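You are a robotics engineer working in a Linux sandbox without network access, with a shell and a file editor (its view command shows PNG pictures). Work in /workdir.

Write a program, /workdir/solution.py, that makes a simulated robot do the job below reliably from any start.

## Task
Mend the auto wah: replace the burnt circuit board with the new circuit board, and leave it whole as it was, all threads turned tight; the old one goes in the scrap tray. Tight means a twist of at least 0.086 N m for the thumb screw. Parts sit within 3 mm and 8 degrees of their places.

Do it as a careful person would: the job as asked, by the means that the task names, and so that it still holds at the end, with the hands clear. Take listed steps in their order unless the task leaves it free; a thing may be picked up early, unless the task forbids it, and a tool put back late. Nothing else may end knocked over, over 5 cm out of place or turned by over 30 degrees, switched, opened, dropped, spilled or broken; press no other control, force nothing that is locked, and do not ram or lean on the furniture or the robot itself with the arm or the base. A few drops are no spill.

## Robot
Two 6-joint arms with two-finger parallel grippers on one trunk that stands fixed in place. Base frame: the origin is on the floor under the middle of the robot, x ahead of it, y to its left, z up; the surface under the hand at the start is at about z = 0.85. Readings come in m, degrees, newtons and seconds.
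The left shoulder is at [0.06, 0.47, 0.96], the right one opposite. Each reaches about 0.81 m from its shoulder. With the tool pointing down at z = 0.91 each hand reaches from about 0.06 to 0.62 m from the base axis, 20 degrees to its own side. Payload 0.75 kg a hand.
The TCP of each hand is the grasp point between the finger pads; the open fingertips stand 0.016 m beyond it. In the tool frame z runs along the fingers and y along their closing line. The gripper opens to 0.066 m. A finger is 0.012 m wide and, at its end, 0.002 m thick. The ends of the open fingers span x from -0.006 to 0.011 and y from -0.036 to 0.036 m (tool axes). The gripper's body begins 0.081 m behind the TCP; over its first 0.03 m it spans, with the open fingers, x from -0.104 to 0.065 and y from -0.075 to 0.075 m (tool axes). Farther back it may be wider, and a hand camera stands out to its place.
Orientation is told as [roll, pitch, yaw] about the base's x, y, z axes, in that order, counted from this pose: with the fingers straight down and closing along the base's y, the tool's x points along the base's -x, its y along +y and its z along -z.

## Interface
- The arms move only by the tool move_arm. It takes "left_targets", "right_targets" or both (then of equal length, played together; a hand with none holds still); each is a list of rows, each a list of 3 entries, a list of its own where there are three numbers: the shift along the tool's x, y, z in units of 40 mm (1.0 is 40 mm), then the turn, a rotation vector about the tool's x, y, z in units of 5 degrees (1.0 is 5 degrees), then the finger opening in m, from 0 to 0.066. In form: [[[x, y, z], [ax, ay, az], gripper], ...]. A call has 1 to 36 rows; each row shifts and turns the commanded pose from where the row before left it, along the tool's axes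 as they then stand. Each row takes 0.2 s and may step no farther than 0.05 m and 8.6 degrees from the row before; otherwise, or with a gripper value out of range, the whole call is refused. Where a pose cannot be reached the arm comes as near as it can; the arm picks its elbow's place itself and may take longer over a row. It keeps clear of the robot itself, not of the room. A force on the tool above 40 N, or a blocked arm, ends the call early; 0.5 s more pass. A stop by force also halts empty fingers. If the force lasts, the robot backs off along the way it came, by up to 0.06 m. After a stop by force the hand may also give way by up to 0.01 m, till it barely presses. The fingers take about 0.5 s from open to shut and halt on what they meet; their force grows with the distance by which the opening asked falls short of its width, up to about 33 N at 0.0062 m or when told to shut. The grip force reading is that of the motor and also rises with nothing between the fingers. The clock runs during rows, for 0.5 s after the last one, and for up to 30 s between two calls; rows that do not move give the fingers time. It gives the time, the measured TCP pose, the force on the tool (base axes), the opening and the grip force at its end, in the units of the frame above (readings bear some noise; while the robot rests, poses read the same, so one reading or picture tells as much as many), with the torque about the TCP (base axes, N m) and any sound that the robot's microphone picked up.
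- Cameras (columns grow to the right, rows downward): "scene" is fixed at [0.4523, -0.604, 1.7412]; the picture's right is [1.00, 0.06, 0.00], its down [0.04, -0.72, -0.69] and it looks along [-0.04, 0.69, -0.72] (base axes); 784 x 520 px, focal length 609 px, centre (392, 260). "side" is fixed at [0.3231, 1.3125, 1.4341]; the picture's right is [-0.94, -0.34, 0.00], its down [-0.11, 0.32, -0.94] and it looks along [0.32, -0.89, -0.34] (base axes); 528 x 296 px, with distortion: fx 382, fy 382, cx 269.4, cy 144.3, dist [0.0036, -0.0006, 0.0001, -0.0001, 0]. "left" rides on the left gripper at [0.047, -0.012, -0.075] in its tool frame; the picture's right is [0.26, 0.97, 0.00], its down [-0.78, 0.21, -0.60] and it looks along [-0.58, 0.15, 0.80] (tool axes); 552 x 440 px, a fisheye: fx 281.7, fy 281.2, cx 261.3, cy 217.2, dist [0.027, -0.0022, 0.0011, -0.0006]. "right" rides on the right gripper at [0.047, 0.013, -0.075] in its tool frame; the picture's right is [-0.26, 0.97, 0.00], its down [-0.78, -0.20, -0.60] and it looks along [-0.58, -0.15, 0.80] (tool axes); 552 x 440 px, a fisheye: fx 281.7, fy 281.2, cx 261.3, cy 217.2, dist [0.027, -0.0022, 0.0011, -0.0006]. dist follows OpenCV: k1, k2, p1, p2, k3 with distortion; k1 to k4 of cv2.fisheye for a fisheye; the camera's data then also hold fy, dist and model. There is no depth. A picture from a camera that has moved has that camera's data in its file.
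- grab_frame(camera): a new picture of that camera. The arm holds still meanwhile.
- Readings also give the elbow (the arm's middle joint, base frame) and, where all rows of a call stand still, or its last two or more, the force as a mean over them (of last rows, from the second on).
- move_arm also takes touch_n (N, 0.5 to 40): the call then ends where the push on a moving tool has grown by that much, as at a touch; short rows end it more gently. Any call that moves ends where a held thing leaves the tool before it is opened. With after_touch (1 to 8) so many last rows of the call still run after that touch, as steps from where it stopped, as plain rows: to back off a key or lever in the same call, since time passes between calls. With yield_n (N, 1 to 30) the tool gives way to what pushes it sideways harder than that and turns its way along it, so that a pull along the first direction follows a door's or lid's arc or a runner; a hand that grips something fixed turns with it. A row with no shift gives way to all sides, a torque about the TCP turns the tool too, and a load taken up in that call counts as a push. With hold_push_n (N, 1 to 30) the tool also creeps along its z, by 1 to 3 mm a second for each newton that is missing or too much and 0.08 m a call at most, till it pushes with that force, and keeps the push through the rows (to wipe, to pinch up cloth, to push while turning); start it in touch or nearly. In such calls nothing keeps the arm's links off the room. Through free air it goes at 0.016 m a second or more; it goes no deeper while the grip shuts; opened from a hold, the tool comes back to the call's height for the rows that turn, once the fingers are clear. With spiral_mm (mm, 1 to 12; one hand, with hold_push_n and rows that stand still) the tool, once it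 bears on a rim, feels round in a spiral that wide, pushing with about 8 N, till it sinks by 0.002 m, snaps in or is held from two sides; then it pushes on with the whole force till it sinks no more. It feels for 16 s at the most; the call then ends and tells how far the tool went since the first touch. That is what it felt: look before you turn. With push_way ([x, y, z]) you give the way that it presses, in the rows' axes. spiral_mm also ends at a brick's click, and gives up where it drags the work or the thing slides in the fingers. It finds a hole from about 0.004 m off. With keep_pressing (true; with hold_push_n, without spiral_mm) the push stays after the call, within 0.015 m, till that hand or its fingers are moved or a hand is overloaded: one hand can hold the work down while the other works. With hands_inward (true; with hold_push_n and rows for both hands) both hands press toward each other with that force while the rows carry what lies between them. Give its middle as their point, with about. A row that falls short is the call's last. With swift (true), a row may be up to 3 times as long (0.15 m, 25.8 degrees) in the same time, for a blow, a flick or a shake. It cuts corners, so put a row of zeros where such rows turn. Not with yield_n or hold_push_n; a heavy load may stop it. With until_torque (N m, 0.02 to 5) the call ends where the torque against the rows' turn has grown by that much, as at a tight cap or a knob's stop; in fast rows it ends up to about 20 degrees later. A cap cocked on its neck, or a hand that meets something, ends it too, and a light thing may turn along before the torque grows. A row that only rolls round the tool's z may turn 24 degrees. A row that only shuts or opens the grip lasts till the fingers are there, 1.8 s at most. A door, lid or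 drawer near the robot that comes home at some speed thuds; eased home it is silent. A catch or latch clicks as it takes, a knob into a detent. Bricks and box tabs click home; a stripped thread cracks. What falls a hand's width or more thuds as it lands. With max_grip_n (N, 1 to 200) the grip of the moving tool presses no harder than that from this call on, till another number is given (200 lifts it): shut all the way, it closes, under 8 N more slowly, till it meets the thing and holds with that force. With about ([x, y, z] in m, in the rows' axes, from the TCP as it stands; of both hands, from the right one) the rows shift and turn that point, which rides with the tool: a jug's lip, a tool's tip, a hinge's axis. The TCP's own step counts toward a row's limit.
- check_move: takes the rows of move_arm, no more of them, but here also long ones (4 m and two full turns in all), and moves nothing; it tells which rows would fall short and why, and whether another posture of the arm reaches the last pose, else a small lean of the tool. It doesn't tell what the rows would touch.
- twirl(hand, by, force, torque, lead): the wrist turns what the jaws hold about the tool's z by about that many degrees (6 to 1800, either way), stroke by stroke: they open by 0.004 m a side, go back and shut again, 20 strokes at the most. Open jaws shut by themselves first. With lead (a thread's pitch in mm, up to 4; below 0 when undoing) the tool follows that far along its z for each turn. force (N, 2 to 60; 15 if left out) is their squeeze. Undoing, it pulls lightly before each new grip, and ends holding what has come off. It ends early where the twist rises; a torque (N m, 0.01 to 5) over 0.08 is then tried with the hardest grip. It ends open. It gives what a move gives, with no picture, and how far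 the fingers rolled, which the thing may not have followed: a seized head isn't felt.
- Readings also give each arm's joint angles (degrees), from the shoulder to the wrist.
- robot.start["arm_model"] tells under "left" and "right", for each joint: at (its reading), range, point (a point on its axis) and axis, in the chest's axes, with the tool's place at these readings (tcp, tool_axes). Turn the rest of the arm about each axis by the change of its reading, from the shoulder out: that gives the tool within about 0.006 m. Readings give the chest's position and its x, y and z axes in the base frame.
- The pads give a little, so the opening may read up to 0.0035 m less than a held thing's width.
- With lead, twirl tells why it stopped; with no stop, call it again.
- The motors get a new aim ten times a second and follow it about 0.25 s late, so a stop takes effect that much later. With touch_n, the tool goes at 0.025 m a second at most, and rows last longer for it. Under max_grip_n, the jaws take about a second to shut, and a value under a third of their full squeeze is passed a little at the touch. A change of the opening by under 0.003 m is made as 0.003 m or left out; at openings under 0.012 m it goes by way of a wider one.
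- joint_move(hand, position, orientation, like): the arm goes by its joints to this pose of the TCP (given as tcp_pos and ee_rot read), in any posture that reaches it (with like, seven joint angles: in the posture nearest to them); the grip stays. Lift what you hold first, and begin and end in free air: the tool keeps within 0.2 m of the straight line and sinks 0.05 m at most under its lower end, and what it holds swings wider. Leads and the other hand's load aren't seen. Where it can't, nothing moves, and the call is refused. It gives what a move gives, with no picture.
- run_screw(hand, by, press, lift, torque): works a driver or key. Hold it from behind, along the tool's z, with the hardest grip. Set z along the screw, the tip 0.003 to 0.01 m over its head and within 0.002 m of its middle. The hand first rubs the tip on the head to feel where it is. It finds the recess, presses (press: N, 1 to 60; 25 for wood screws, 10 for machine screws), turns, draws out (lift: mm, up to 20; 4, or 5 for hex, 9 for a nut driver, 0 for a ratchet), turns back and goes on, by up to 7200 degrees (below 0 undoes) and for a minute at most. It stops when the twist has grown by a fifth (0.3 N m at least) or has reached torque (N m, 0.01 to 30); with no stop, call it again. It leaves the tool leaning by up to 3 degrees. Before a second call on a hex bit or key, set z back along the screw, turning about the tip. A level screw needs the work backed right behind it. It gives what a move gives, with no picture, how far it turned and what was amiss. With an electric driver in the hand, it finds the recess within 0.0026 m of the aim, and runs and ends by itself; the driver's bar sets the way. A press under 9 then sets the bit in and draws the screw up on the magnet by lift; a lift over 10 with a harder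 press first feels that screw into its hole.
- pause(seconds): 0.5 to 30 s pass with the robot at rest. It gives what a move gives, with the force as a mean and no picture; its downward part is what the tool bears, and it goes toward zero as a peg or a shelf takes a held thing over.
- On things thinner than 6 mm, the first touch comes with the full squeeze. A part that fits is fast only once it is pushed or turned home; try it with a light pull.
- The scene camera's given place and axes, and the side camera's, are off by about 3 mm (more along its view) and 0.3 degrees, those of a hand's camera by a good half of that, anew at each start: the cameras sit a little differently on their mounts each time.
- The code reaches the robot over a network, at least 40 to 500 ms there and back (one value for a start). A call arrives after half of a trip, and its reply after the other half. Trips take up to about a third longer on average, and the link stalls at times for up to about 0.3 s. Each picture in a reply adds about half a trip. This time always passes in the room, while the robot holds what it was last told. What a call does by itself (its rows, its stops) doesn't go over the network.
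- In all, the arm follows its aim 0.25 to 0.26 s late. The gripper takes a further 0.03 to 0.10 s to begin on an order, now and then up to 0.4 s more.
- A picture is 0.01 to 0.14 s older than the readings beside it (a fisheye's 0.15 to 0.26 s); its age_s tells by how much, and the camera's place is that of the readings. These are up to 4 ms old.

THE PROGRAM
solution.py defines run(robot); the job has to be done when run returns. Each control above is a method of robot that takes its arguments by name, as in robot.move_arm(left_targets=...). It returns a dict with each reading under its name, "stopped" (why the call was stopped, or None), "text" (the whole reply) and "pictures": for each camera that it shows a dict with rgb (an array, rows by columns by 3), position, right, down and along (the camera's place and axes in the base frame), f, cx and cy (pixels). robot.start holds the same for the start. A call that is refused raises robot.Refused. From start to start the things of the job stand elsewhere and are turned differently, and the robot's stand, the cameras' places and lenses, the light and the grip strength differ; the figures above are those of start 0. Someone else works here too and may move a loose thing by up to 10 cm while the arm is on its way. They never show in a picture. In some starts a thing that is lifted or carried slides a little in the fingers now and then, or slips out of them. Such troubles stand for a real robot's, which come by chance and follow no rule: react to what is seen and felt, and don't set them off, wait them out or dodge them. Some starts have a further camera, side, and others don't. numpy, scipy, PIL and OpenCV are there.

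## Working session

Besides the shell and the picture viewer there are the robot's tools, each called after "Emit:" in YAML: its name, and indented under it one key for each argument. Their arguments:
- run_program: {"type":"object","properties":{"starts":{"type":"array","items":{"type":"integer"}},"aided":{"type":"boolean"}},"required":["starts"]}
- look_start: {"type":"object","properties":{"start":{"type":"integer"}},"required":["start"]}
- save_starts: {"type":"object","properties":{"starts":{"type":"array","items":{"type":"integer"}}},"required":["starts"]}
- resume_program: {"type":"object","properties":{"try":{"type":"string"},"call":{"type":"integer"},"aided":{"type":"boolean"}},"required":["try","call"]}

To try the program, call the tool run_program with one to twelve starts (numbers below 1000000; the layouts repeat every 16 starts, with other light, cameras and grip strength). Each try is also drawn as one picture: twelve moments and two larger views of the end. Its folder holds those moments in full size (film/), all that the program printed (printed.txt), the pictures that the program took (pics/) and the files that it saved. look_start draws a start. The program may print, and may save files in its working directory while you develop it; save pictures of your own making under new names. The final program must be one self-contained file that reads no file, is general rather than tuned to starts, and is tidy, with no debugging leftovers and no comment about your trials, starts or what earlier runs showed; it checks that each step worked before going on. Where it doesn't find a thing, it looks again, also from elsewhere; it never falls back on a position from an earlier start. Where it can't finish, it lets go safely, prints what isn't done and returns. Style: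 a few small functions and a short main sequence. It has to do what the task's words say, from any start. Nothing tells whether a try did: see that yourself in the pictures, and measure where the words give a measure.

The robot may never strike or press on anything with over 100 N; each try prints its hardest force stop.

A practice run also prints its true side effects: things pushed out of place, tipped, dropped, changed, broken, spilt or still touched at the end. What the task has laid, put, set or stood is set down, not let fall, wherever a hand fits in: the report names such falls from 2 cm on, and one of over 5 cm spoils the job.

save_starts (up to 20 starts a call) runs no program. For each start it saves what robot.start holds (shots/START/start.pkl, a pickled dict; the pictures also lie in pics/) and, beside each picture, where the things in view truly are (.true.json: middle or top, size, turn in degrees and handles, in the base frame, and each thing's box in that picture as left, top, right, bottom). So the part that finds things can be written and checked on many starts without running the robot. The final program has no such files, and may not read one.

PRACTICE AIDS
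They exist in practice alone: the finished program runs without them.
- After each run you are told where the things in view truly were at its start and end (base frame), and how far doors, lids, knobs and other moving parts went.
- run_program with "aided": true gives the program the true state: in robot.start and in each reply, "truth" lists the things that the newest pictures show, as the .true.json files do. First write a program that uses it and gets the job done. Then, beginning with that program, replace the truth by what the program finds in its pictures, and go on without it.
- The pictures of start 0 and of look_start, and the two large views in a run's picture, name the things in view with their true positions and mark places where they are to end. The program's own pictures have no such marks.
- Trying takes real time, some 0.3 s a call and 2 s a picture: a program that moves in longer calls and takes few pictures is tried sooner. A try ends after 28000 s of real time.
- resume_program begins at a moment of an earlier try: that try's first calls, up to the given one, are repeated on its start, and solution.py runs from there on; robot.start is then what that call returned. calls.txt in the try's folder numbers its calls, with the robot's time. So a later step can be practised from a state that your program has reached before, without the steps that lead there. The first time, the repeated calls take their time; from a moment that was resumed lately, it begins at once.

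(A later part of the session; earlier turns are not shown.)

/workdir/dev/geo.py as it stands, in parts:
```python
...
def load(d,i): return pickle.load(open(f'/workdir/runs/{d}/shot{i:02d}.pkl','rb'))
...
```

```bash
cd /workdir && cat src/c_things.py src/d_hand.py
```

```text
# ---------------------------------------------------------------- the things, in mm and in their own axes
# Seen from above, each has its long side along y; the case's and plate's origin is the middle of the rim.

TABLE = 0.85
RIM = TABLE + 58 * MM
MAT = np.array([(-120, -305), (160, 330)]) * MM             # corners of the work mat, from the cradle
BOARD_SEAT = flat(0, 0, -24 * MM)                           # in the case
BATTERY_SEAT = flat(0, -16 * MM, 1.6 * MM)                  # on a board
SCREW_SEATS = [flat(0, y * MM, 3 * MM) for y in (51, -51)]  # on the plate
TRAY_FLOOR = 4 * MM


class Grip:
    """The ways to hold a thing: poses of the tool in its axes, each with a cost."""

    def __init__(self, width, opening, tips, yaws):
        self.width, self.opening = width * MM, opening * MM
        tools, costs = [], []
        for tip, tip_cost in tips.items():
            for yaw, yaw_cost in yaws.items():
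                for lean in np.array([0, 4, -4, 8, -8, 12, -12, 16, -17, 20, 25]) * DEG:
                    place = flat(*np.array(tip) * MM + (0, 0, 4 * MM * abs(np.sin(lean))), yaw * DEG)
                    tools.append(place @ pose(turn=spin((0, -lean, 0)) @ POINT_DOWN) @ pose((-2 * MM, 0, -TIP)))
                    costs.append(tip_cost + yaw_cost + (lean / (13 * DEG)) ** 2)
        self.tools, self.costs = np.array(tools), np.array(costs)


def make_case():
    walls = [box(*sorted((44 * k, 47 * k)), -59.5, 59.5, -50, 0) for k in (1, -1)]
    walls += [box(-47, 47, *sorted((56.6 * k, 59.5 * k)), -50, 0) for k in (1, -1)]
    edges = [box(-47, 47, -59.5, 59.5, 0, 0), box(-44, 44, -56.6, 56.6, 0, 0)]
    edges += [drum(0, y, 0, 0, 5, sides=16) for y in (51, -51)]
    return Thing("case", [("any", edge) for edge in edges], walls, (180, 170))


def make_plate():
    handle, sheet = box(-31.7, 31.7, -17.8, 17.8, 3, 11), box(-47, 47, -59.5, 59.5, 0, 3)
    grip = Grip(35.3, 50, {(0, 0, 5): 0, (-8, 0, 5): 0.1}, {0: 0, 180: 0.5})
    return Thing("back plate", [("dark", handle), ("any", box(-47, 47, -59.5, 59.5, 3, 3))], [handle, sheet],
                 (94, 119), 3 * MM, grip)


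def make_screw():
    head = drum(0, 0, 1.3, 9.2, 7.8)
    return Thing("thumb screw", [("dark", head)], [head], (16, 16))


def make_board(name, knob_kind):
    sheet, knob = box(-33, 33, -45, 45, 0, 1.6), drum(0, 25.2, 1.6, 18, 9.15)
    bars = [box(*sorted((a * x, a * 27.3)), *sorted((b * y - 16, b * 16.3 - 16)), 1.6, 8.1)
            for a in (1, -1) for b in (1, -1) for x, y in ((17, 13.9), (24.9, 5.9))]
    parts = [("green", box(-33, 33, -45, 45, 1.6, 1.6)), (knob_kind, drum(0, 25.2, 18, 18, 9.15))]
    grip = Grip(18.4, 32, {(0, 25.2, 5.5): 0}, {90: 0, 75: 0.1, 105: 0.1, 60: 0.5, 120: 0.5})
    return Thing(name, parts + [("dark", bar) for bar in bars], [sheet, knob, *bars], (66, 90), 0, grip)


def make_battery():
    body = rounded(-24.2, 20.1, -13, 13, 0, 17.8, 1.9)
    grip = Grip(25.4, 35, {(0, 0, 5): 0}, {0: 0, 180: 0.5})
    return Thing("battery", [("blue", body)], [body], (56, 56), 0, grip)


def make_tray():
    return Thing("scrap tray", [("red", box(-57.5, 57.5, -75, 75, 0, 28))], [], (115, 150))


# ---------------------------------------------------------------- the hands

PLAY = np.array([0.20, 0.68, 0.40, 0.21, 0.19, 0.20]) * DEG     # how far each joint trails its aim
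COARSE = np.array([0.3, 0, 0.4, 0, 0, 0]) * DEG                 # smaller turns of these are left to the wrist
FOCUS = pose((0, 0, 20 * MM))                                   # the point of the tool that is steered
WRIST = 0.2                                                     # behind the TCP
REACH = 0.598                                                   # from shoulder to wrist
ROLL = 165 * DEG                                                # of the last joint, either way
TRAVEL = RIM + 62 * MM                                          # TCP height at which a held thing clears all others


def upright(place, yaw):
    return flat(*place, yaw) @ pose(turn=POINT_DOWN)


def heading(tool):
    _, _, z, w = Rotation.from_matrix(tool[:3, :3] @ POINT_DOWN).as_quat()
    return 2 * np.arctan2(z, w)


def azimuth(vectors):
    return np.arctan2(vectors[..., 1], vectors[..., 0])


class Hand:
    """One arm. It takes true poses; error is what its readings are off by, sag what they trail the aim by."""

    def __init__(self, robot, side):
        self.robot, self.side = robot, side
        self.model = robot.start["arm_model"][side]
        self.shoulder = np.add(self.model["point"][1], robot.start["chest position"])
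        self.error, self.bias = np.zeros(6), np.zeros(6)
        self.note(robot.start)
        self.aim, self.opening = upright(nudged(self.read, self.sag(self.read))[:3, 3].round(4), 0), WIDE
        self.mount_fit = -1
        self.calibrate(Picture(robot.start["pictures"][side]))
        self.rest = upright(self.shoulder * (1, 0.9, 1) + (0.24, 0, 0.11), 0)

    def note(self, reply):
        self.reply = reply
        turn = Rotation.from_euler("xyz", reply[self.side + "_ee_rot"], degrees=True).as_matrix()
        self.read = pose(reply[self.side + "_tcp_pos"], turn @ POINT_DOWN)
        self.gap = reply[self.side + "_finger_gap"]
        self.joints = np.array(reply[self.side + "_joint angles"]) * DEG

    def calibrate(self, picture):
        mount, fit = calibrate_mount(picture, inv(self.read) @ picture.frame, self.gap)
        debug_print("   mount", self.side, mount[:3, 3], fit)  # DEV
        if fit > self.mount_fit:
            self.mount, self.mount_fit = mount, fit

    @property
    def tool(self):
        return nudged(self.read, self.error)

    frame = tool

    def world(self, trial={}):
        return trial.get(self, self.tool)

    def jacobian(self, offset=np.zeros(3)):
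        frame, axes, points = np.eye(4), [], []
        for axis, point, at, angle in zip(self.model["axis"], self.model["point"], self.model["at"], self.joints):
            if any(axis):
                axes.append(frame[:3, :3] @ axis)
                points.append(carry(frame, point))
                frame = frame @ pose(point, spin(np.multiply(axis, angle - at * DEG))) @ pose(np.negative(point))
        return np.c_[np.cross(axes, carry(frame, self.model["tcp"]) + offset - np.array(points)), axes].T

    def arm(self, tools):
        """From the shoulder to the wrist, for poses of the tool."""
        return tools[..., :3, 3] - self.error[:3] - WRIST * tools[..., :3, 2] @ spin(self.error[3:]) - self.shoulder

    def sag(self, tool):
        """The arm's weight bends it the more the farther it reaches; bias is the part that was learnt."""
        x, y, _ = tool[:3, 3] - self.shoulder
        return self.bias + (0, 0, 20 * MM * (x * x + y * y), 2.2 * DEG * y, -2.2 * DEG * x, 0)

    def rolled(self, tool):
        """The angle of the last joint for a pose of the tool."""
        return wrap(heading(tool) - self.error[5] - azimuth(self.arm(tool)))

    def strain(self, tools):
        """How awkward it is to work at these level poses and just over them; infinite where it can't be done."""
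        arm = self.arm(tools)
        stretch = norm(arm + (0, 0, 30 * MM), axis=-1)
        roll = wrap(azimuth(tools[..., :3, 1]) - np.pi / 2 - self.error[5] - azimuth(arm))
        possible = (stretch < REACH) & (stretch > 0.34) & (abs(roll) < ROLL)
        return np.where(possible, 2 * np.maximum(1 - (REACH - stretch) / (30 * MM), 0) ** 2, np.inf)

    def reachable(self, goal):
        """The goal, leant outward as far as the arm's length needs."""
        for _ in range(4):
            arm = self.arm(goal)
            lean = np.cross(goal[:3, 2], unit(arm)) * max(norm(arm) - REACH, 0) / WRIST
            goal = nudged(goal @ FOCUS, np.r_[0, 0, 0, lean]) @ inv(FOCUS)
        return goal

    def miss(self, goal):
        return step_to(goal @ FOCUS, self.tool @ FOCUS)

    def is_at(self, goal, margin):
        miss = self.miss(self.reachable(goal))
        return max(norm(miss[:2]), abs(miss[2]) / 3, norm(miss[3:5]) * 0.03, abs(miss[5]) * 0.07) < margin

    def send(self, aims, **options):
        """Move through these aims, which the robot keeps on a grid of 0.1 mm; a number sets the fingers."""
        for first in range(0, len(aims), 36):
            rows = []
            for aim in aims[first:first + 36]:
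                if np.isscalar(aim):
                    aim, self.opening = self.aim, aim
                aim, axes = pose(aim[:3, 3].round(4), aim[:3, :3]), self.aim[:3, :3]
                step, self.aim = step_to(aim, self.aim), aim
                rows.append([list(step[:3] @ axes / 0.04), list(step[3:] @ axes / (5 * DEG)), self.opening])
            self.note(self.robot.move_arm(**{self.side + "_targets": rows}, **options))
            debug_reply(self, "send")  # DEV
            if self.reply["stopped"]:
                self.aim = pose(self.read[:3, 3].round(4), self.read[:3, :3])
                if "until_torque" not in options:
                    raise Trouble(f"the {self.side} hand was stopped: {self.reply['stopped']}")
                return

    def line(self, aim, pace):
        step = step_to(aim, self.aim)
        count = int(max(norm(step[:3]) / pace, norm(step[3:]) / (8 * DEG))) + 1
        return [nudged(self.aim, step * (k + 1) / count) for k in range(count)]

    def shift(self, goal, pace=15 * MM, touching=False):
        """Move straight to a pose, leading each joint by its play, and learn the bias from the outcome."""
        goal, before, slope = self.reachable(goal), self.read, self.jacobian()
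        weighed = self.jacobian(self.tool[:3, 2] * FOCUS[2, 3]) / spread(0.2, 0.6, 1, 0.2)[:, None]
        wanted = self.miss(goal) / spread(0.2, 0.6, 1, 0.2)
        used = abs(np.linalg.solve(weighed, wanted)) >= COARSE
        turns = np.linalg.lstsq(weighed * used, wanted, rcond=None)[0]
        lead = PLAY * np.sign(turns) * (abs(turns) > 0.06 * DEG)
        step = step_to(goal, self.tool) if used.all() or max(abs(turns)) > 5 * DEG else slope @ turns
        self.send(self.line(nudged(before, step + slope @ lead + self.sag(goal)), pace))
        if not touching:
            short = (step - step_to(self.read, before)).clip(-spread(4, 6, 1.2, 1.2), spread(4, 6, 1.2, 1.2))
            self.bias += short * (0.25 + 0.5 * abs(short) / spread(4, 6, 1.2, 1.2))
        debug_miss(self, goal, before, turns, slope, touching)  # DEV

    def settle(self, goal, margin, tries=8):
        for _ in range(tries):
            if not self.is_at(goal, margin):
                self.shift(goal, 8 * MM)

    def rise(self):
        """Straight up out of the work, then on to the travel height."""
        for height in (25 * MM, 1):
            room = TRAVEL - self.tool[2, 3]
            if room > 4 * MM:
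                self.shift(raised(self.tool, min(height, room)), 8 * MM)

    def fly(self, goal):
        """Go to a pose over the goal at travel height or above, by a way that the wrist's roll allows."""
        self.rise()
        goal = self.reachable(raised(goal, max(TRAVEL - goal[2, 3], 0)))
        ends = []
        for tool in (nudged(self.aim, self.error - self.sag(self.aim)), goal):
            yaw = azimuth(self.arm(tool)) + self.rolled(tool) + self.error[5]
            tilt = Rotation.from_matrix(spin((0, 0, -yaw)) @ tool[:3, :3] @ POINT_DOWN).as_rotvec()
            ends.append(np.r_[carry(tool, (0, 0, -WRIST))[:2], tool[2, 3], yaw, tilt])
        way = ends[1] - ends[0]
        count = int(max(norm(way[:3]) / (25 * MM), (abs(way[3]) + norm(way[4:])) / (7 * DEG))) + 2
        aims = []
        for x, y, z, yaw, *tilt in np.linspace(*ends, count + 1)[1:]:
            turn = spin((0, 0, yaw)) @ spin(tilt) @ POINT_DOWN
            tool = self.reachable(pose((x + WRIST * turn[0, 2], y + WRIST * turn[1, 2], z), turn))
            aims.append(nudged(tool, self.sag(tool) - self.error))
        self.send(aims)

    def park(self):
        if not self.is_at(self.rest, 20 * MM):
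            self.fly(self.rest)

    def grip(self, opening, roll=None):
        """Take the load off the joints and set the fingers; then, if asked, turn the last joint to an angle."""
        aims = self.line(nudged(self.read, self.sag(self.read)), 10 * MM)
        self.send(aims + [opening, opening] + ([] if roll is None else self.rolls(aims[-1], roll)))

    def rolls(self, aim, angle, pace=23 * DEG):
        turn = self.rolled(self.tool) - angle
        count = int(abs(turn) / pace) + 1
        return [aim @ flat(0, 0, 0, turn * (k + 1) / count) for k in range(count)]

    def wiggle(self, radius):
        """Circle outward and back under the load that the hand bears on."""
        angles = np.arange(1, 37) * np.pi / 4
        radii = radius * np.minimum(angles / angles[24], (angles[-1] - angles) / angles[5]).clip(0, 1)
        self.send([pose((r * np.cos(a), r * np.sin(a), 0)) @ self.aim for r, a in zip(radii, angles)])

    def picture(self):
        self.note(self.robot.pause(seconds=0.5))
        picture = Picture(self.robot.grab_frame(camera=self.side)["pictures"][self.side])
        if self.mount_fit < 0.85 and self.gap > WIDE - MM:
            self.calibrate(picture)
        picture.hidden = finger_mask(picture, self.mount, self.gap)
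        return picture
```

```bash
cd /workdir && cat src/e_bench.py src/f_moves.py
```

```text
# ---------------------------------------------------------------- what is where

LYING = spread(15, 0, 0, 10)
SEATED = spread(0.7, 0, 0, 0.7)
HELD = spread(1, 1, 1.5, 2)
UNSURE = spread(3, 3, 4, 4)
THREADED = spread(0.3, 2, 0, 0)


class Seat:
    """Where a thing may go on another, and the heights over it at which the hand takes aim, with margins in mm."""

    def __init__(self, on, frames, stops, leeway=2.0):
        self.on, self.frames, self.leeway = on, np.array(frames), leeway * MM
        self.stops = np.array(stops) * MM

    def holds(self, thing):
        steps = np.array([step_to(thing.frame, frame) for frame in self.frames])
        fits = abs(steps) < (self.leeway, self.leeway, 0.8 * self.leeway, 3 * DEG, 3 * DEG, 30 * self.leeway)
        return thing.on is self.on and fits.all(1).any()


class Bench:
    """The hands and the things, as far as they are known."""

    def __init__(self, robot):
        self.robot = robot
        self.hands = [Hand(robot, "left"), Hand(robot, "right")]
        self.case, self.plate, self.tray, self.battery = make_case(), make_plate(), make_tray(), make_battery()
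        self.old, self.new = make_board("burnt board", "any"), make_board("new board", "yellow")
        self.screws = [make_screw(), make_screw()]
        self.things = [self.case, self.plate, self.tray, self.battery, self.old, self.new, *self.screws]
        for screw, seat in zip(self.screws, SCREW_SEATS):
            screw.on, screw.frame = self.plate, seat

    def known(self):
        return [thing for thing in self.things if thing.frame is not None and thing.root().frame is not None]

    def context(self, thing):
        """What to look at along with a thing, and how unsure each is."""
        if thing is self.case and self.plate.on is thing:
            return {self.plate: FIXED}
        if thing is self.plate and thing.on in (None, self.case):
            return {thing: FIXED, **dict.fromkeys(self.screws, THREADED)}
        if isinstance(thing.on, Thing):
            return {thing: SEATED, **self.context(thing.on)}
        return {thing: FIXED if thing.on is None else HELD}

    def look(self, hand, spreads, search=0):
        """Correct the hand's pose and the things' poses by a picture; tells whether the first thing was seen."""
        picture = hand.picture()
        debug_shot(hand, picture, spreads)  # DEV
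        doubt = UNSURE if not hand.error.any() else spread(3, 2, 0.5, 2) if search else spread(1.5, 1.5, 0.25, 0.5)
        poses = track(picture, hand, hand.mount, {hand: doubt, **spreads}, self.known(), search)
        seen = [thing for thing in spreads if thing.match > SEEN]
        if any(thing.root().on is None for thing in seen):
            hand.error = step_to(poses[hand], hand.read)
        for thing in seen:
            thing.frame = poses[thing]
        debug_look(hand, spreads)  # DEV
        return next(iter(spreads)) in seen

    def use(self, hand):
        for other in self.hands:
            if other is not hand:
                other.park()

    def find(self, thing, near, span, hand=None):
        """Search for a lying thing with the scene camera, then with a hand's camera from several places."""
        others = [other for other in self.known() if other.root() is not thing]
        picture = Picture(self.robot.grab_frame(camera="scene")["pictures"]["scene"])
        if search_for(picture, picture.frame, thing, near, span, others):
            return
        for dx, dy in ((0, 0), (-0.06, 0.08), (-0.06, -0.08), (0.04, 0.16), (0.04, -0.16)):
            view = upright((near[0, 3] + dx - 0.04, near[1, 3] + dy, TABLE + 0.2), 0)
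            eye = hand or min(self.hands, key=lambda h: norm(h.arm(view)))
            self.use(eye)
            eye.fly(view)
            picture = eye.picture()
            if search_for(picture, eye.tool @ eye.mount, thing, near, span, others):
                return
        raise Trouble(f"the {thing.name} was not found")

    def free_spots(self, thing):
        """Poses on the mat where the thing has room, and a cost for each."""
        centre = self.case.world()[:3, 3]
        xs, ys = (centre[k] + np.arange(*MAT[:, k], 15 * MM) for k in (0, 1))
        spots = np.array([flat(0, 0, TABLE + thing.base, yaw * DEG) for yaw in range(0, 360, 30)])
        spots = np.repeat(spots[None], len(xs) * len(ys), 0)
        spots[..., :2, 3] = np.stack(np.meshgrid(xs, ys), -1).reshape(-1, 1, 2)
        spots = spots.reshape(-1, 4, 4)
        grid = np.stack(np.meshgrid(*np.linspace(-thing.size / 2, thing.size / 2, 4).T, [0], [1]), -1).reshape(-1, 4)
        points = (spots @ grid.T).transpose(0, 2, 1)[..., :3]
        room = np.minimum(points[..., :2] - centre[:2] - MAT[0], centre[:2] + MAT[1] - points[..., :2]).min((1, 2)) + 0.01
        for other in self.known():
            if other.on is None and other is not thing:
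                outside = abs(carry(inv(other.frame), points)[..., :2]) - other.size / 2
                room = np.minimum(room, outside.max(2).min(1))
        costs = 2 * norm(spots[:, :2, 3] - centre[:2], axis=1) + 20 * np.maximum(0.03 - room, 0)
        return spots[room > 0.01], costs[room > 0.01]

    def plan(self, thing, seat):
        """The hand, its grip, and the goal: on the seat, or on the mat if there is none or no hand gets there."""
        def strains(frames):
            return np.array([hand.strain(frames[:, None] @ thing.grip.tools) for hand in self.hands])

        spots, costs = self.free_spots(thing)
        goals = [(None, spot) for spot in spots]
        costs = costs + 0.1 * abs(wrap(azimuth(spots[:, :3, 0]) - yaw_of(thing.world())))
        ends = strains(spots)
        if seat:
            finals = strains(seat.on.world() @ seat.frames)
            onward = (ends + thing.grip.costs + finals.min(1, keepdims=True)).min((0, 2))
            goals += [(seat, frame) for frame in seat.frames]
            ends, costs = np.hstack([ends, finals]), np.r_[costs + np.minimum(onward, 9) + 2, np.zeros(len(seat.frames))]
        total = strains(thing.world()[None]) + thing.grip.costs + ends + costs[:, None]
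        hand, goal, grip = np.unravel_index(np.argmin(total), total.shape)
        if np.isinf(total.min()):
            raise Trouble(f"no hand can move the {thing.name}")
        debug_plan(self, thing, hand, grip, goals[goal], total.min())  # DEV
        return self.hands[hand], thing.grip.tools[grip], *goals[goal]


# ---------------------------------------------------------------- picking and placing

def approach(bench, hand, goal, spreads, margin):
    """Steer to goal(), which each picture makes more exact."""
    hand.settle(goal(), 2.5 * MM, tries=2)
    for _ in range(3):
        bench.look(hand, spreads)
        near = hand.is_at(goal(), 2.5 * MM)
        hand.settle(goal(), margin)
        if near:
            return


def sight(bench, hand, thing, also={}):
    """The first look at a thing after a flight; tells whether it is about where it was thought to be."""
    spreads = {**bench.context(thing), **also}
    if thing.root() is not bench.case:
        spreads[thing.root()] = LYING
    return bench.look(hand, spreads, search=40)


def drawn_back(tool, sideways=0):
    """The pose from which the camera sees at travel height what it would see from tool."""
    return tool @ pose((0, sideways, (TRAVEL - tool[2, 3]) / tool[2, 2]))


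def visit(bench, hand, thing, grip):
    bench.use(hand)
    hand.opening = WIDE
    hand.fly(drawn_back(thing.world() @ grip))
    if not sight(bench, hand, thing):
        raise Trouble(f"the {thing.name} isn't where it was")


def pick(bench, hand, thing, grip):
    def goal(height=0):
        return raised(thing.world() @ grip, height)

    hand.opening = thing.grip.opening
    if not hand.is_at(drawn_back(goal()), 15 * MM):
        hand.fly(drawn_back(goal()))
    hand.shift(goal(35 * MM))
    approach(bench, hand, lambda: goal(18 * MM), bench.context(thing), 1.5 * MM)
    if thing.match < SEEN:
        raise Trouble(f"the {thing.name} isn't where it was")
    approach(bench, hand, goal, bench.context(thing), 0.8 * MM)
    hand.grip(0)
    debug_reply(hand, "gripped")  # DEV
    if abs(hand.gap - thing.grip.width) > 2 * MM:
        raise Trouble(f"the grip on the {thing.name} failed")
    thing.pass_to(hand)
    hand.shift(raised(hand.tool, 14 * MM), 3 * MM)
    hand.rise()


def lower(hand, goal, press, slack):
    """Go down to a pose and bear on it; where the way is blocked, feel round. Tells whether it got there."""
    hand.shift(raised(goal, -press), 2.5 * MM, touching=True)
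    for radius in (2 * MM, 3.5 * MM):
        debug_print("   lowered to", (-hand.miss(goal) / U).round(1))  # DEV
        if hand.miss(goal)[2] > -slack:
            return True
        hand.wiggle(radius)
    debug_print("   lowered to", (-hand.miss(goal) / U).round(1))  # DEV
    return hand.miss(goal)[2] > -slack


def put(bench, hand, thing, seat, frame):
    def goal(height=0):
        return raised(frame if seat is None else seat.on.world() @ frame, height) @ inv(thing.frame)

    if seat:
        hand.fly(drawn_back(goal(), 0.12 * np.sign(goal()[:3, 1] @ -hand.arm(goal()))))
        if not sight(bench, hand, seat.on, {thing: UNSURE}):
            raise Trouble(f"the {seat.on.name} isn't where it was")
        hand.fly(goal())
        for height, margin in seat.stops:
            lower(hand, goal(height), 0, 6 * MM)
            approach(bench, hand, lambda: goal(height), {thing: HELD, **bench.context(seat.on)}, margin)
        lower(hand, goal(), 4 * MM, 1.5 * MM)
        bench.look(hand, {thing: HELD, **bench.context(seat.on)})  # DEV
        debug_truth(bench)  # DEV
    else:
        hand.fly(goal())
        bench.look(hand, {thing: UNSURE}, search=24)
        hand.settle(goal(15 * MM), 2 * MM, tries=3)
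        hand.shift(goal(-4 * MM), 3 * MM, touching=True)
    debug_reply(hand, "down")  # DEV
    hand.grip(thing.grip.opening)
    thing.on, thing.frame = seat and seat.on, frame
    hand.shift(raised(hand.tool, 25 * MM), 5 * MM)
    hand.opening = WIDE
    hand.shift(raised(hand.tool, 10 * MM))
    return bench.look(hand, {**bench.context(thing), thing: UNSURE if seat else LYING}, search=12)


def move(bench, thing, seat):
    """Take a thing one stage on its way; tells whether it is now on the seat, or on the mat if there is no seat."""
    hand = None
    for _ in range(3):
        chosen, grip, onto, frame = bench.plan(thing, seat)
        if chosen is hand:
            break
        hand = chosen
        visit(bench, hand, thing, grip)
    pick(bench, chosen, thing, grip)
    seen = put(bench, chosen, thing, onto, frame)
    debug_truth(bench, thing)  # DEV
    return seen and (seat is None or seat.holds(thing))


def bring(bench, thing, seat=None):
    if seat and seat.holds(thing):
        return
    for _ in range(4):
        if move(bench, thing, seat):
            return
    raise Trouble(f"the {thing.name} can't be brought to its place")


# ---------------------------------------------------------------- the thumb screws

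def head_grip(screw, yaw, height=0):
    return upright(carry(screw.world(), (0, 0, 3 * MM + TIP + height)), yaw)


def go_to_screw(bench, screw):
    """Bring the nearer hand over a screw, with its fingers a little wider than the head."""
    hand = min(bench.hands, key=lambda h: norm(h.arm(head_grip(screw, 0))))
    bench.use(hand)
    hand.opening = WIDE
    hand.fly(head_grip(screw, 0))
    if not sight(bench, hand, bench.plate):
        raise Trouble("the back plate isn't where it was")
    hand.opening = 26 * MM
    approach(bench, hand, lambda: head_grip(screw, 0, 12 * MM), bench.context(bench.plate), 1.5 * MM)
    hand.shift(head_grip(screw, 0), 5 * MM)
    return hand


def aim_at_head(bench, hand, screw, roll):
    """Open the fingers, wind the wrist back to this angle and centre it on the head; tells how high that stands."""
    hand.grip(26 * MM, roll)
    yaw = heading(hand.tool)
    approach(bench, hand, lambda: head_grip(screw, yaw), bench.context(bench.plate), 1.1 * MM)
    debug_print("   screw at", (screw.frame[:3, 3] / MM).round(2))  # DEV
    return screw.frame[2, 3] - SCREW_SEATS[0][2, 3]


def take_head(hand, roll=None):
    hand.grip(0, roll)
    if abs(hand.gap - 14.5 * MM) > 2 * MM:
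        raise Trouble("the grip on a thumb screw failed")


def undo(bench, screw):
    """Turn a screw back until it is out of its thread."""
    hand = go_to_screw(bench, screw)
    for stroke in range(16):
        height = aim_at_head(bench, hand, screw, -ROLL)
        take_head(hand, ROLL)
        if stroke >= 7 and height > 3 * MM:
            return hand.grip(26 * MM)
    raise Trouble("a thumb screw doesn't come loose")


def tighten(bench, screw):
    hand = go_to_screw(bench, screw)
    for _ in range(12):
        height = aim_at_head(bench, hand, screw, ROLL)
        take_head(hand)
        hand.shift(raised(hand.tool, -1.5 * MM), touching=True)
        hand.send(hand.rolls(hand.aim, -ROLL, 23 * DEG if height > 2 * MM else 9.5 * DEG), until_torque=0.15)
        debug_reply(hand, "turned")  # DEV
        debug_truth(bench)  # DEV
        if hand.reply["stopped"]:
            hand.grip(26 * MM)
            debug_reply(hand, "opened")  # DEV
            return
    raise Trouble("a thumb screw doesn't get tight")
```

```bash
cd /workdir && cat src/g_job.py src/z_dev.py; cat dev/lib.py dev/show.py dev/multi.py; nproc; free -g
```

```text
# ---------------------------------------------------------------- the job

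def survey(bench):
    """Find the pedal, the new board and the tray."""
    lid = make_plate()
    lid.parts += [("dark", carry(seat, make_screw().parts[0][1])) for seat in SCREW_SEATS]
    bench.find(lid, flat(0.38, 0.05, RIM), 0.25)
    bench.case.frame = flat(*lid.frame[:3, 3], wrap(2 * yaw_of(lid.frame)) / 2)
    bench.plate.on, bench.plate.frame = bench.case, np.eye(4)
    for thing in (bench.new, bench.tray):
        bench.find(thing, flat(0.38, lid.frame[1, 3] - 0.15, TABLE), 0.25)
    hand = min(bench.hands, key=lambda h: norm(h.arm(upright(lid.frame[:3, 3], 0))))
    bench.use(hand)
    hand.fly(upright(lid.frame[:3, 3], 0))
    if not bench.look(hand, {bench.plate: FIXED, bench.case: spread(15, 0, 0, 0.5)}, search=50):
        raise Trouble("the pedal was not found")


def open_pedal(bench):
    bring(bench, bench.plate)
    bench.old.on, bench.old.frame = bench.case, BOARD_SEAT
    bench.battery.on, bench.battery.frame = bench.old, BATTERY_SEAT


def steps(bench):
    in_tray = Seat(bench.tray, [flat(0, 0, TRAY_FLOOR, yaw * DEG) for yaw in (0, 15, -15, 90, -90, 180, 165, -165)],
                   [(32, 2)], leeway=8)
    on_pins = Seat(bench.case, [BOARD_SEAT], [(28, 0.5), (11, 0.45)])
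    in_pocket = Seat(bench.new, [BATTERY_SEAT], [(26, 2), (10, 0.45)])
    on_case = Seat(bench.case, [np.eye(4)], [(13, 0.6), (6, 0.4)])
    return [
        ("find the things", survey),
        ("undo the first screw", undo, bench.screws[0]),
        ("undo the second screw", undo, bench.screws[1]),
        ("take off the back plate", open_pedal),
        ("take out the battery", bring, bench.battery),
        ("take out the burnt board", move, bench.old, in_tray),
        ("fit the new board", bring, bench.new, on_pins),
        ("put the burnt board in the scrap tray", bring, bench.old, in_tray),
        ("put the battery back", bring, bench.battery, in_pocket),
        ("put the back plate on", bring, bench.plate, on_case),
        ("tighten the first screw", tighten, bench.screws[0]),
        ("tighten the second screw", tighten, bench.screws[1]),
    ]


def run(robot):
    robot = Proxy(robot)  # DEV
    bench = Bench(robot)
    to_do = steps(bench)
    debug_resume(bench, to_do)  # DEV
    try:
        while to_do:
            debug_step(bench, to_do)  # DEV
            _, step, *things = to_do[0]
            step(bench, *things)
            to_do.pop(0)
    except (Trouble, robot.Refused) as trouble:
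        print(f"Stopped, as {trouble}. Not done: {', '.join(step[0] for step in to_do)}.")
        debug_truth(bench)  # DEV
    bench.use(None)


import pickle, os, copy, sys
np.set_printoptions(precision=4, suppress=True, linewidth=200)
DBG = dict(n=0, quiet=False, last=None, call=0)
RESUME = None   # (run folder, call)
STOP = None
_Picture_init = Picture.__init__
def _init(self, data):
    _Picture_init(self, data); self.data = data
Picture.__init__ = _init
U = spread(1, 1, 1, 1)
def debug_print(*a):
    if DBG['quiet']: return
    if 'log' not in DBG: DBG['log'] = open('log.txt', 'w')
    print(*a, file=DBG['log'], flush=True)
def debug_reply(hand, tag):
    l = hand.reply; h = hand.side
    ex = [x for x in l['text'].split('\n') if not x.startswith(('left_', 'right_', 'chest', 'clock', 'left joints', 'right joints', 'stops so far'))]
    if ex or tag != 'send':
        debug_print('#%d' % DBG['call'], tag, h, 't=%.1f' % l['clock'], 'tool', hand.tool[:3, 3], l[h + '_ee_rot'], 'F', l[h + '_wrist_force'], 'T', l[h + '_ft_torque'], 'gap', l[h + '_finger_gap'], l[h + '_grip_force'], ' | '.join(ex))
def debug_miss(hand, goal, before, turns, slope, touching):
    debug_print('   miss', (hand.miss(goal) / U).round(1), 'bias', (hand.bias / U).round(1), 'touch' if touching else '')
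    with open('moves.pkl', 'ab') as f:
        pickle.dump(dict(side=hand.side, call=DBG['call'], before=before, read=hand.read, aim=hand.aim, turns=turns, slope=slope, slope2=hand.jacobian(), touching=touching,
                         bias=hand.bias.copy(), miss=hand.miss(goal), joints=hand.joints, shoulder=hand.shoulder, F=hand.reply[hand.side + '_wrist_force']), f)
def _state(bench):
    ids = {x: k for k, x in enumerate(bench.things + bench.hands)}
    return dict(things=[(ids.get(t.on), t.frame) for t in bench.things],
                hands=[{k: v for k, v in vars(h).items() if k not in ('robot', 'rest')} for h in bench.hands])
def _restore(bench, state):
    every = bench.things + bench.hands
    for t, (on, frame) in zip(bench.things, state['things']): t.on, t.frame = None if on is None else every[on], frame
    for h, d in zip(bench.hands, state['hands']): vars(h).update(d)
def debug_shot(hand, picture, spreads=(), tag=''):
    bench = DBG['bench']
    d = dict(pic=_pack(dict(pictures=dict(p=picture.data)))['pictures']['p'], cam=hand.side, tag=tag or DBG.get('step', ''), state=_state(bench),
             spreads=[(bench.things.index(t), s) for t, s in dict(spreads).items()], truth=DBG.get('truth'))
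    DBG['last'] = d; DBG['lastpic'] = picture
    DBG['n'] += 1; pickle.dump(d, open('shot%03d.pkl' % DBG['n'], 'wb'))
def debug_fit(picture, edges, close):
    picture.fit = [(e[2], e[5], c) for e, c in zip(edges, close)]
    if DBG.get('lastpic') is picture:
        DBG['last']['fit'] = picture.fit
        pickle.dump(DBG['last'], open('shot%03d.pkl' % DBG['n'], 'wb'))
def _show(t):
    f = t.frame
    if isinstance(t.on, Hand): f = pose(turn=POINT_DOWN) @ f
    r = Rotation.from_matrix(f[:3, :3]).as_euler('xyz', degrees=True)
    return '%s %.2f %s %s' % (t.name.split()[-1], t.match, (f[:3, 3] / MM).round(1).tolist(), r.round(1).tolist())
def debug_look(hand, spreads):
    debug_print('   LOOK', DBG['n'], '#%d' % DBG['call'], hand.side, (hand.error / U).round(1), ' | '.join(_show(t) for t in spreads))
def debug_plan(bench, thing, hand, grip, goal, cost):
    g = thing.grip.tools[grip]
    debug_print('   PLAN', thing.name, bench.hands[hand].side, 'yaw', round(heading(g) / DEG), 'lean', round(np.arcsin((spin((0, 0, -heading(g))) @ g[:3, 2])[0]) / DEG),
                'to', goal[0] and goal[0].on.name, goal[1][:3, 3], round(yaw_of(goal[1]) / DEG), 'cost %.2f' % cost)
def debug_truth(bench, thing=None):
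    if 'truth' not in bench.robot.start: return
    for t in bench.robot.grab_frame(camera='scene')['truth']:
        if any(n in t['name'] for n in ('board', 'blue batt', 'plate', 'screw', 'pedal case', 'scrap')) and 'centre' in t:
            debug_print('   TRUE', t['name'], t['centre'], t['yaw'], t['tilt'], t['foot_top_z'])
def debug_step(bench, to_do):
    DBG['step'] = to_do[0][0]
    clock = max(h.reply['clock'] for h in bench.hands)
    debug_print('=== STEP', to_do[0][0], '#%d' % DBG['call'], 't=%.0f' % clock)
    pickle.dump((len(to_do), DBG['n'], _state(bench)), open('ckpt%04d.pkl' % DBG['call'], 'wb'))
    if STOP is not None and STOP in to_do[0][0]: raise Trouble('of the stop')
def debug_resume(bench, to_do):
    DBG['bench'] = bench
    if RESUME:
        left, DBG['n'], state = pickle.load(open('/workdir/runs/%s/ckpt%04d.pkl' % RESUME, 'rb'))
        _restore(bench, state); del to_do[:len(to_do) - left]; DBG['call'] = RESUME[1]
def _pack(r):
    r = dict(r)
    if r.get('pictures'):
        r['pictures'] = {c: {**p, 'rgb': cv2.imencode('.png', p['rgb'])[1]} for c, p in r['pictures'].items()}
    return r
class Proxy:
    def __init__(self, robot):
        self.robot = robot; self.Refused = robot.Refused
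        self.start = pickle.load(open('/workdir/runs/%s/start.pkl' % RESUME[0], 'rb')) if RESUME else robot.start
        pickle.dump(self.start, open('start.pkl', 'wb'))
    def __getattr__(self, name):
        def call(**k):
            DBG['call'] += 1
            r = getattr(self.robot, name)(**k)
            if r.get('truth'): DBG['truth'] = r['truth']
            return r
        return call
import glob,pickle,json,sys,time
exec(''.join(open(f).read() for f in sorted(glob.glob('/workdir/src/[a-z]_*.py'))))
import geo
# show.py run idx,idx,.. [scale] [cols] [crop]
import sys,pickle,glob,cv2,numpy as np
from PIL import Image, ImageDraw
d=glob.glob('/workdir/runs/%s*'%sys.argv[1])[0]
idx=[]
for x in sys.argv[2].split(','):
    a=x.split('-');idx+=list(range(int(a[0]),int(a[-1])+1))
sc=float(sys.argv[3]) if len(sys.argv)>3 else 1
cols=int(sys.argv[4]) if len(sys.argv)>4 else 3
crop=tuple(int(x) for x in sys.argv[5].split(',')) if len(sys.argv)>5 and sys.argv[5]!='-' else None
ims=[]
for i in idx:
    s=pickle.load(open(f'{d}/shot{i:03d}.pkl','rb'))
    im=Image.fromarray(cv2.imdecode(s['pic']['rgb'],1))
    if crop: im=im.crop(crop)
    im=im.resize((int(im.width*sc),int(im.height*sc)),Image.BICUBIC);D=ImageDraw.Draw(im)
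    if len(sys.argv)<7:
      for uv,ok,c in s.get('fit',[]):
        for p,o,k in zip((uv+.5-(crop[:2] if crop else 0))*sc,ok,c):
            D.ellipse([p[0]-1,p[1]-1,p[0]+1,p[1]+1],fill=(0,255,0) if o and k else (255,0,0) if o else (255,0,255))
    D.text((3,3),f"{i} {s['cam']} {s['tag']}",fill=(255,0,255))
    ims.append(im)
w=max(i.width for i in ims);h=max(i.height for i in ims)
cols=min(cols,len(ims))
W=Image.new('RGB',(w*cols,h*((len(ims)+cols-1)//cols)))
for k,im in enumerate(ims): W.paste(im,((k%cols)*w,(k//cols)*h))
W.save('/workdir/dev/c.png')
# multi.py scale cols crop run:idx ...
import sys,subprocess
from PIL import Image
ims=[]
for a in sys.argv[4:]:
    r,i,*x=a.split(':')
    subprocess.run(['python3','/workdir/dev/show.py',r,i,sys.argv[1],'1',sys.argv[3],*x]);ims.append(Image.open('/workdir/dev/c.png').copy())
w=max(i.width for i in ims);h=max(i.height for i in ims);cols=min(int(sys.argv[2]),len(ims))
W=Image.new('RGB',(w*cols,h*((len(ims)+cols-1)//cols)))
for k,im in enumerate(ims): W.paste(im,((k%cols)*w,(k//cols)*h))
W.save('/workdir/dev/c.png')
2
               total        used        free      shared  buff/cache   available
Mem:               3           0           3           0           0           3
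Swap:              0           0           0
```

```bash
cd /workdir && cat dev/geo.py | head -40; ls runs; grep -v '   miss' runs/017_start1/log.txt | cut -c1-220 | sed -n 1,20p; python3 - <<'E'
import json
print(json.dumps(json.load(open('/workdir/shots/0/pics/000_scene.true.json')))[:6000] if False else '')
import glob
print(glob.glob('/workdir/shots/0/**/*',recursive=True))
E
```

```text
import numpy as np, pickle, cv2
from scipy.spatial.transform import Rotation as Rot
from scipy.optimize import least_squares
np.set_printoptions(precision=4,suppress=True,linewidth=200)
R0=np.diag([-1.,1,-1])
def rot_of(rpy): return Rot.from_euler('xyz',rpy,degrees=True).as_matrix()@R0
def load(d,i): return pickle.load(open(f'/workdir/runs/{d}/shot{i:02d}.pkl','rb'))
def campose(pic):
    M=np.array([pic['right'],pic['down'],pic['along']]).T
    U,_,V=np.linalg.svd(M)
    return U@V,np.array(pic['position'],float)
def pix(pic,X):
    X=np.atleast_2d(X)
    if pic.get('model')=='fisheye':
        r=np.hypot(X[:,0],X[:,1])+1e-12;th=np.arctan2(r,X[:,2]);k=pic['dist']
        td=th*(1+k[0]*th**2+k[1]*th**4+k[2]*th**6+k[3]*th**8)
        return np.c_[pic['cx']+pic['f']*td*X[:,0]/r,pic['cy']+pic['fy']*td*X[:,1]/r]
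    return np.c_[pic['cx']+pic['f']*X[:,0]/X[:,2],pic['cy']+pic['f']*X[:,1]/X[:,2]]
def proj(pic,P,pose=None):
    R,t=pose if pose is not None else campose(pic)
    return pix(pic,(np.atleast_2d(P)-t)@R)
def rays(pic,uv):
    uv=np.atleast_2d(uv).astype(float)
    x=(uv[:,0]-pic['cx'])/pic['f'];y=(uv[:,1]-pic['cy'])/pic.get('fy',pic['f'])
    if pic.get('model')!='fisheye':
        d=np.c_[x,y,np.ones(len(x))];return d/np.linalg.norm(d,axis=1)[:,None]
    td=np.hypot(x,y)+1e-12;th=td.copy();k=pic['dist']
    for _ in range(8): th=td/(1+k[0]*th**2+k[1]*th**4+k[2]*th**6+k[3]*th**8)
    return np.c_[np.sin(th)*x/td,np.sin(th)*y/td,np.cos(th)]
def onplane(pic,uv,z,pose=None):
    R,t=pose if pose is not None else campose(pic)
    d=rays(pic,uv)@R.T
    return t+d*((z-t[2])/d[:,2])[:,None]
def corners(t):
    c=np.array(t['centre']);s=np.array(t['size'])/2
    R=Rot.from_euler('z',t['yaw'],degrees=True).as_matrix()
    return np.array([c+R@(s*[a,b,d]) for a in(-1,1) for b in(-1,1) for d in(-1,1)])
def ortho(s,z,cx,cy,half=0.09,res=0.00025,pose=None,yaw=0):
    """top view at height z: image up = +x, image left = +y"""
    n=int(2*half/res)
002_start0
003_start0
004_start3
005_start3
006_start3
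007_start3
008_start3
009_start3
010_start3
011_start3
012_start3
013_start3
014_start3
015_start3
016_start3
017_start1
017_start3
017_start6
017_start9
   mount left [ 0.0474 -0.0125 -0.0749] 0.9705882352941176
   mount right [ 0.0448  0.014  -0.0742] 0.9117647058823529
=== STEP find the things #0 t=0
   search back plate [(0.88, [0.414, 0.123], 180), (0.89, [0.415, 0.125], 0), (0.34, [0.63, 0.008], 69), (0.31, [0.385, 0.114], -138)]
   search new board [(0.8, [0.359, -0.083], 85), (0.25, [0.352, -0.098], 47), (0.79, [0.359, -0.071], 87), (0.25, [0.331, -0.054], -174)]
   search scrap tray [(0.92, [0.505, -0.077], -3), (0.92, [0.505, -0.077], 177), (0.68, [0.507, -0.053], -3), (0.68, [0.507, -0.053], 177)]
   LOOK 1 #7 left [ 0.2  0.1  0.7  0.5 -1.3  0.5] plate 0.89 [0.0, 0.0, 0.0] [0.0, 0.0, 0.0] | case 1.00 [408.9, 120.4, 908.0] [0.0, 0.0, -0.2]
=== STEP undo the first screw #7 t=9
   LOOK 2 #10 left [ 0.1  0.1  0.5  0.8 -1.3  0.3] plate 0.93 [0.0, 0.0, 0.0] [0.0, 0.0, 0.0] | screw 0.97 [-0.1, 51.0, 2.6] [0.0, 0.0, 0.0] | screw 1.00 [-0.1, -51.0, 2.8] [0.0, 0.0, 0.0]
   LOOK 3 #13 left [ 0.2  0.   0.6  0.9 -1.2  0.3] plate 0.96 [0.0, 0.0, 0.0] [0.0, 0.0, 0.0] | screw 0.94 [-0.2, 50.9, 2.6] [0.0, 0.0, 0.0] | screw 1.00 [-0.1, -51.0, 2.7] [0.0, 0.0, 0.0]
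   LOOK 4 #19 left [-0.5  0.1  0.9  1.1 -1.   0.3] plate 0.90 [0.0, 0.0, 0.0] [0.0, 0.0, 0.0] | screw 0.81 [-0.1, 50.9, 2.9] [0.0, 0.0, 0.0] | screw 1.00 [0.0, -51.0, 2.9] [0.0, 0.0, 0.0]
   screw at [-0.12 50.87  2.86]
   LOOK 5 #23 left [-0.2 -0.5  1.   1.2 -0.9  0.1] plate 0.84 [0.0, 0.0, 0.0] [0.0, 0.0, 0.0] | screw 0.84 [-0.1, 50.8, 3.9] [0.0, 0.0, 0.0] | screw 1.00 [0.1, -50.9, 2.9] [0.0, 0.0, 0.0]
   screw at [-0.07 50.8   3.88]
   LOOK 6 #28 left [-0.5 -0.4  1.   1.3 -0.8  0.3] plate 0.87 [0.0, 0.0, 0.0] [0.0, 0.0, 0.0] | screw 0.81 [-0.0, 50.8, 4.4] [0.0, 0.0, 0.0] | screw 1.00 [0.1, -50.9, 2.9] [0.0, 0.0, 0.0]
   screw at [-0.03 50.75  4.36]
   LOOK 7 #32 left [-0.3 -0.1  1.   1.3 -0.8  0.3] plate 0.88 [0.0, 0.0, 0.0] [0.0, 0.0, 0.0] | screw 0.69 [0.0, 50.8, 5.3] [0.0, 0.0, 0.0] | screw 1.00 [0.2, -50.9, 2.9] [0.0, 0.0, 0.0]
   screw at [ 0.03 50.76  5.32]
   LOOK 8 #36 left [-0.4 -0.5  0.9  1.3 -0.8  0.1] plate 0.89 [0.0, 0.0, 0.0] [0.0, 0.0, 0.0] | screw 0.69 [0.1, 50.8, 6.0] [0.0, 0.0, 0.0] | screw 1.00 [0.2, -50.8, 2.9] [0.0, 0.0, 0.0]
   screw at [ 0.09 50.76  6.03]

['/workdir/shots/0/start.pkl', '/workdir/shots/0/pics', '/workdir/shots/0/pics/000_scene.png', '/workdir/shots/0/pics/000_left.json', '/workdir/shots/0/pics/000_left.png', '/workdir/shots/0/pics/000_side.true.json', '/workdir/shots/0/pics/000_scene.json', '/workdir/shots/0/pics/000_scene.true.json', '/workdir/shots/0/pics/000_right.true.json', '/workdir/shots/0/pics/000_right.png', '/workdir/shots/0/pics/000_left.true.json', '/workdir/shots/0/pics/000_side.json', '/workdir/shots/0/pics/000_right.json', '/workdir/shots/0/pics/000_side.png']
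```

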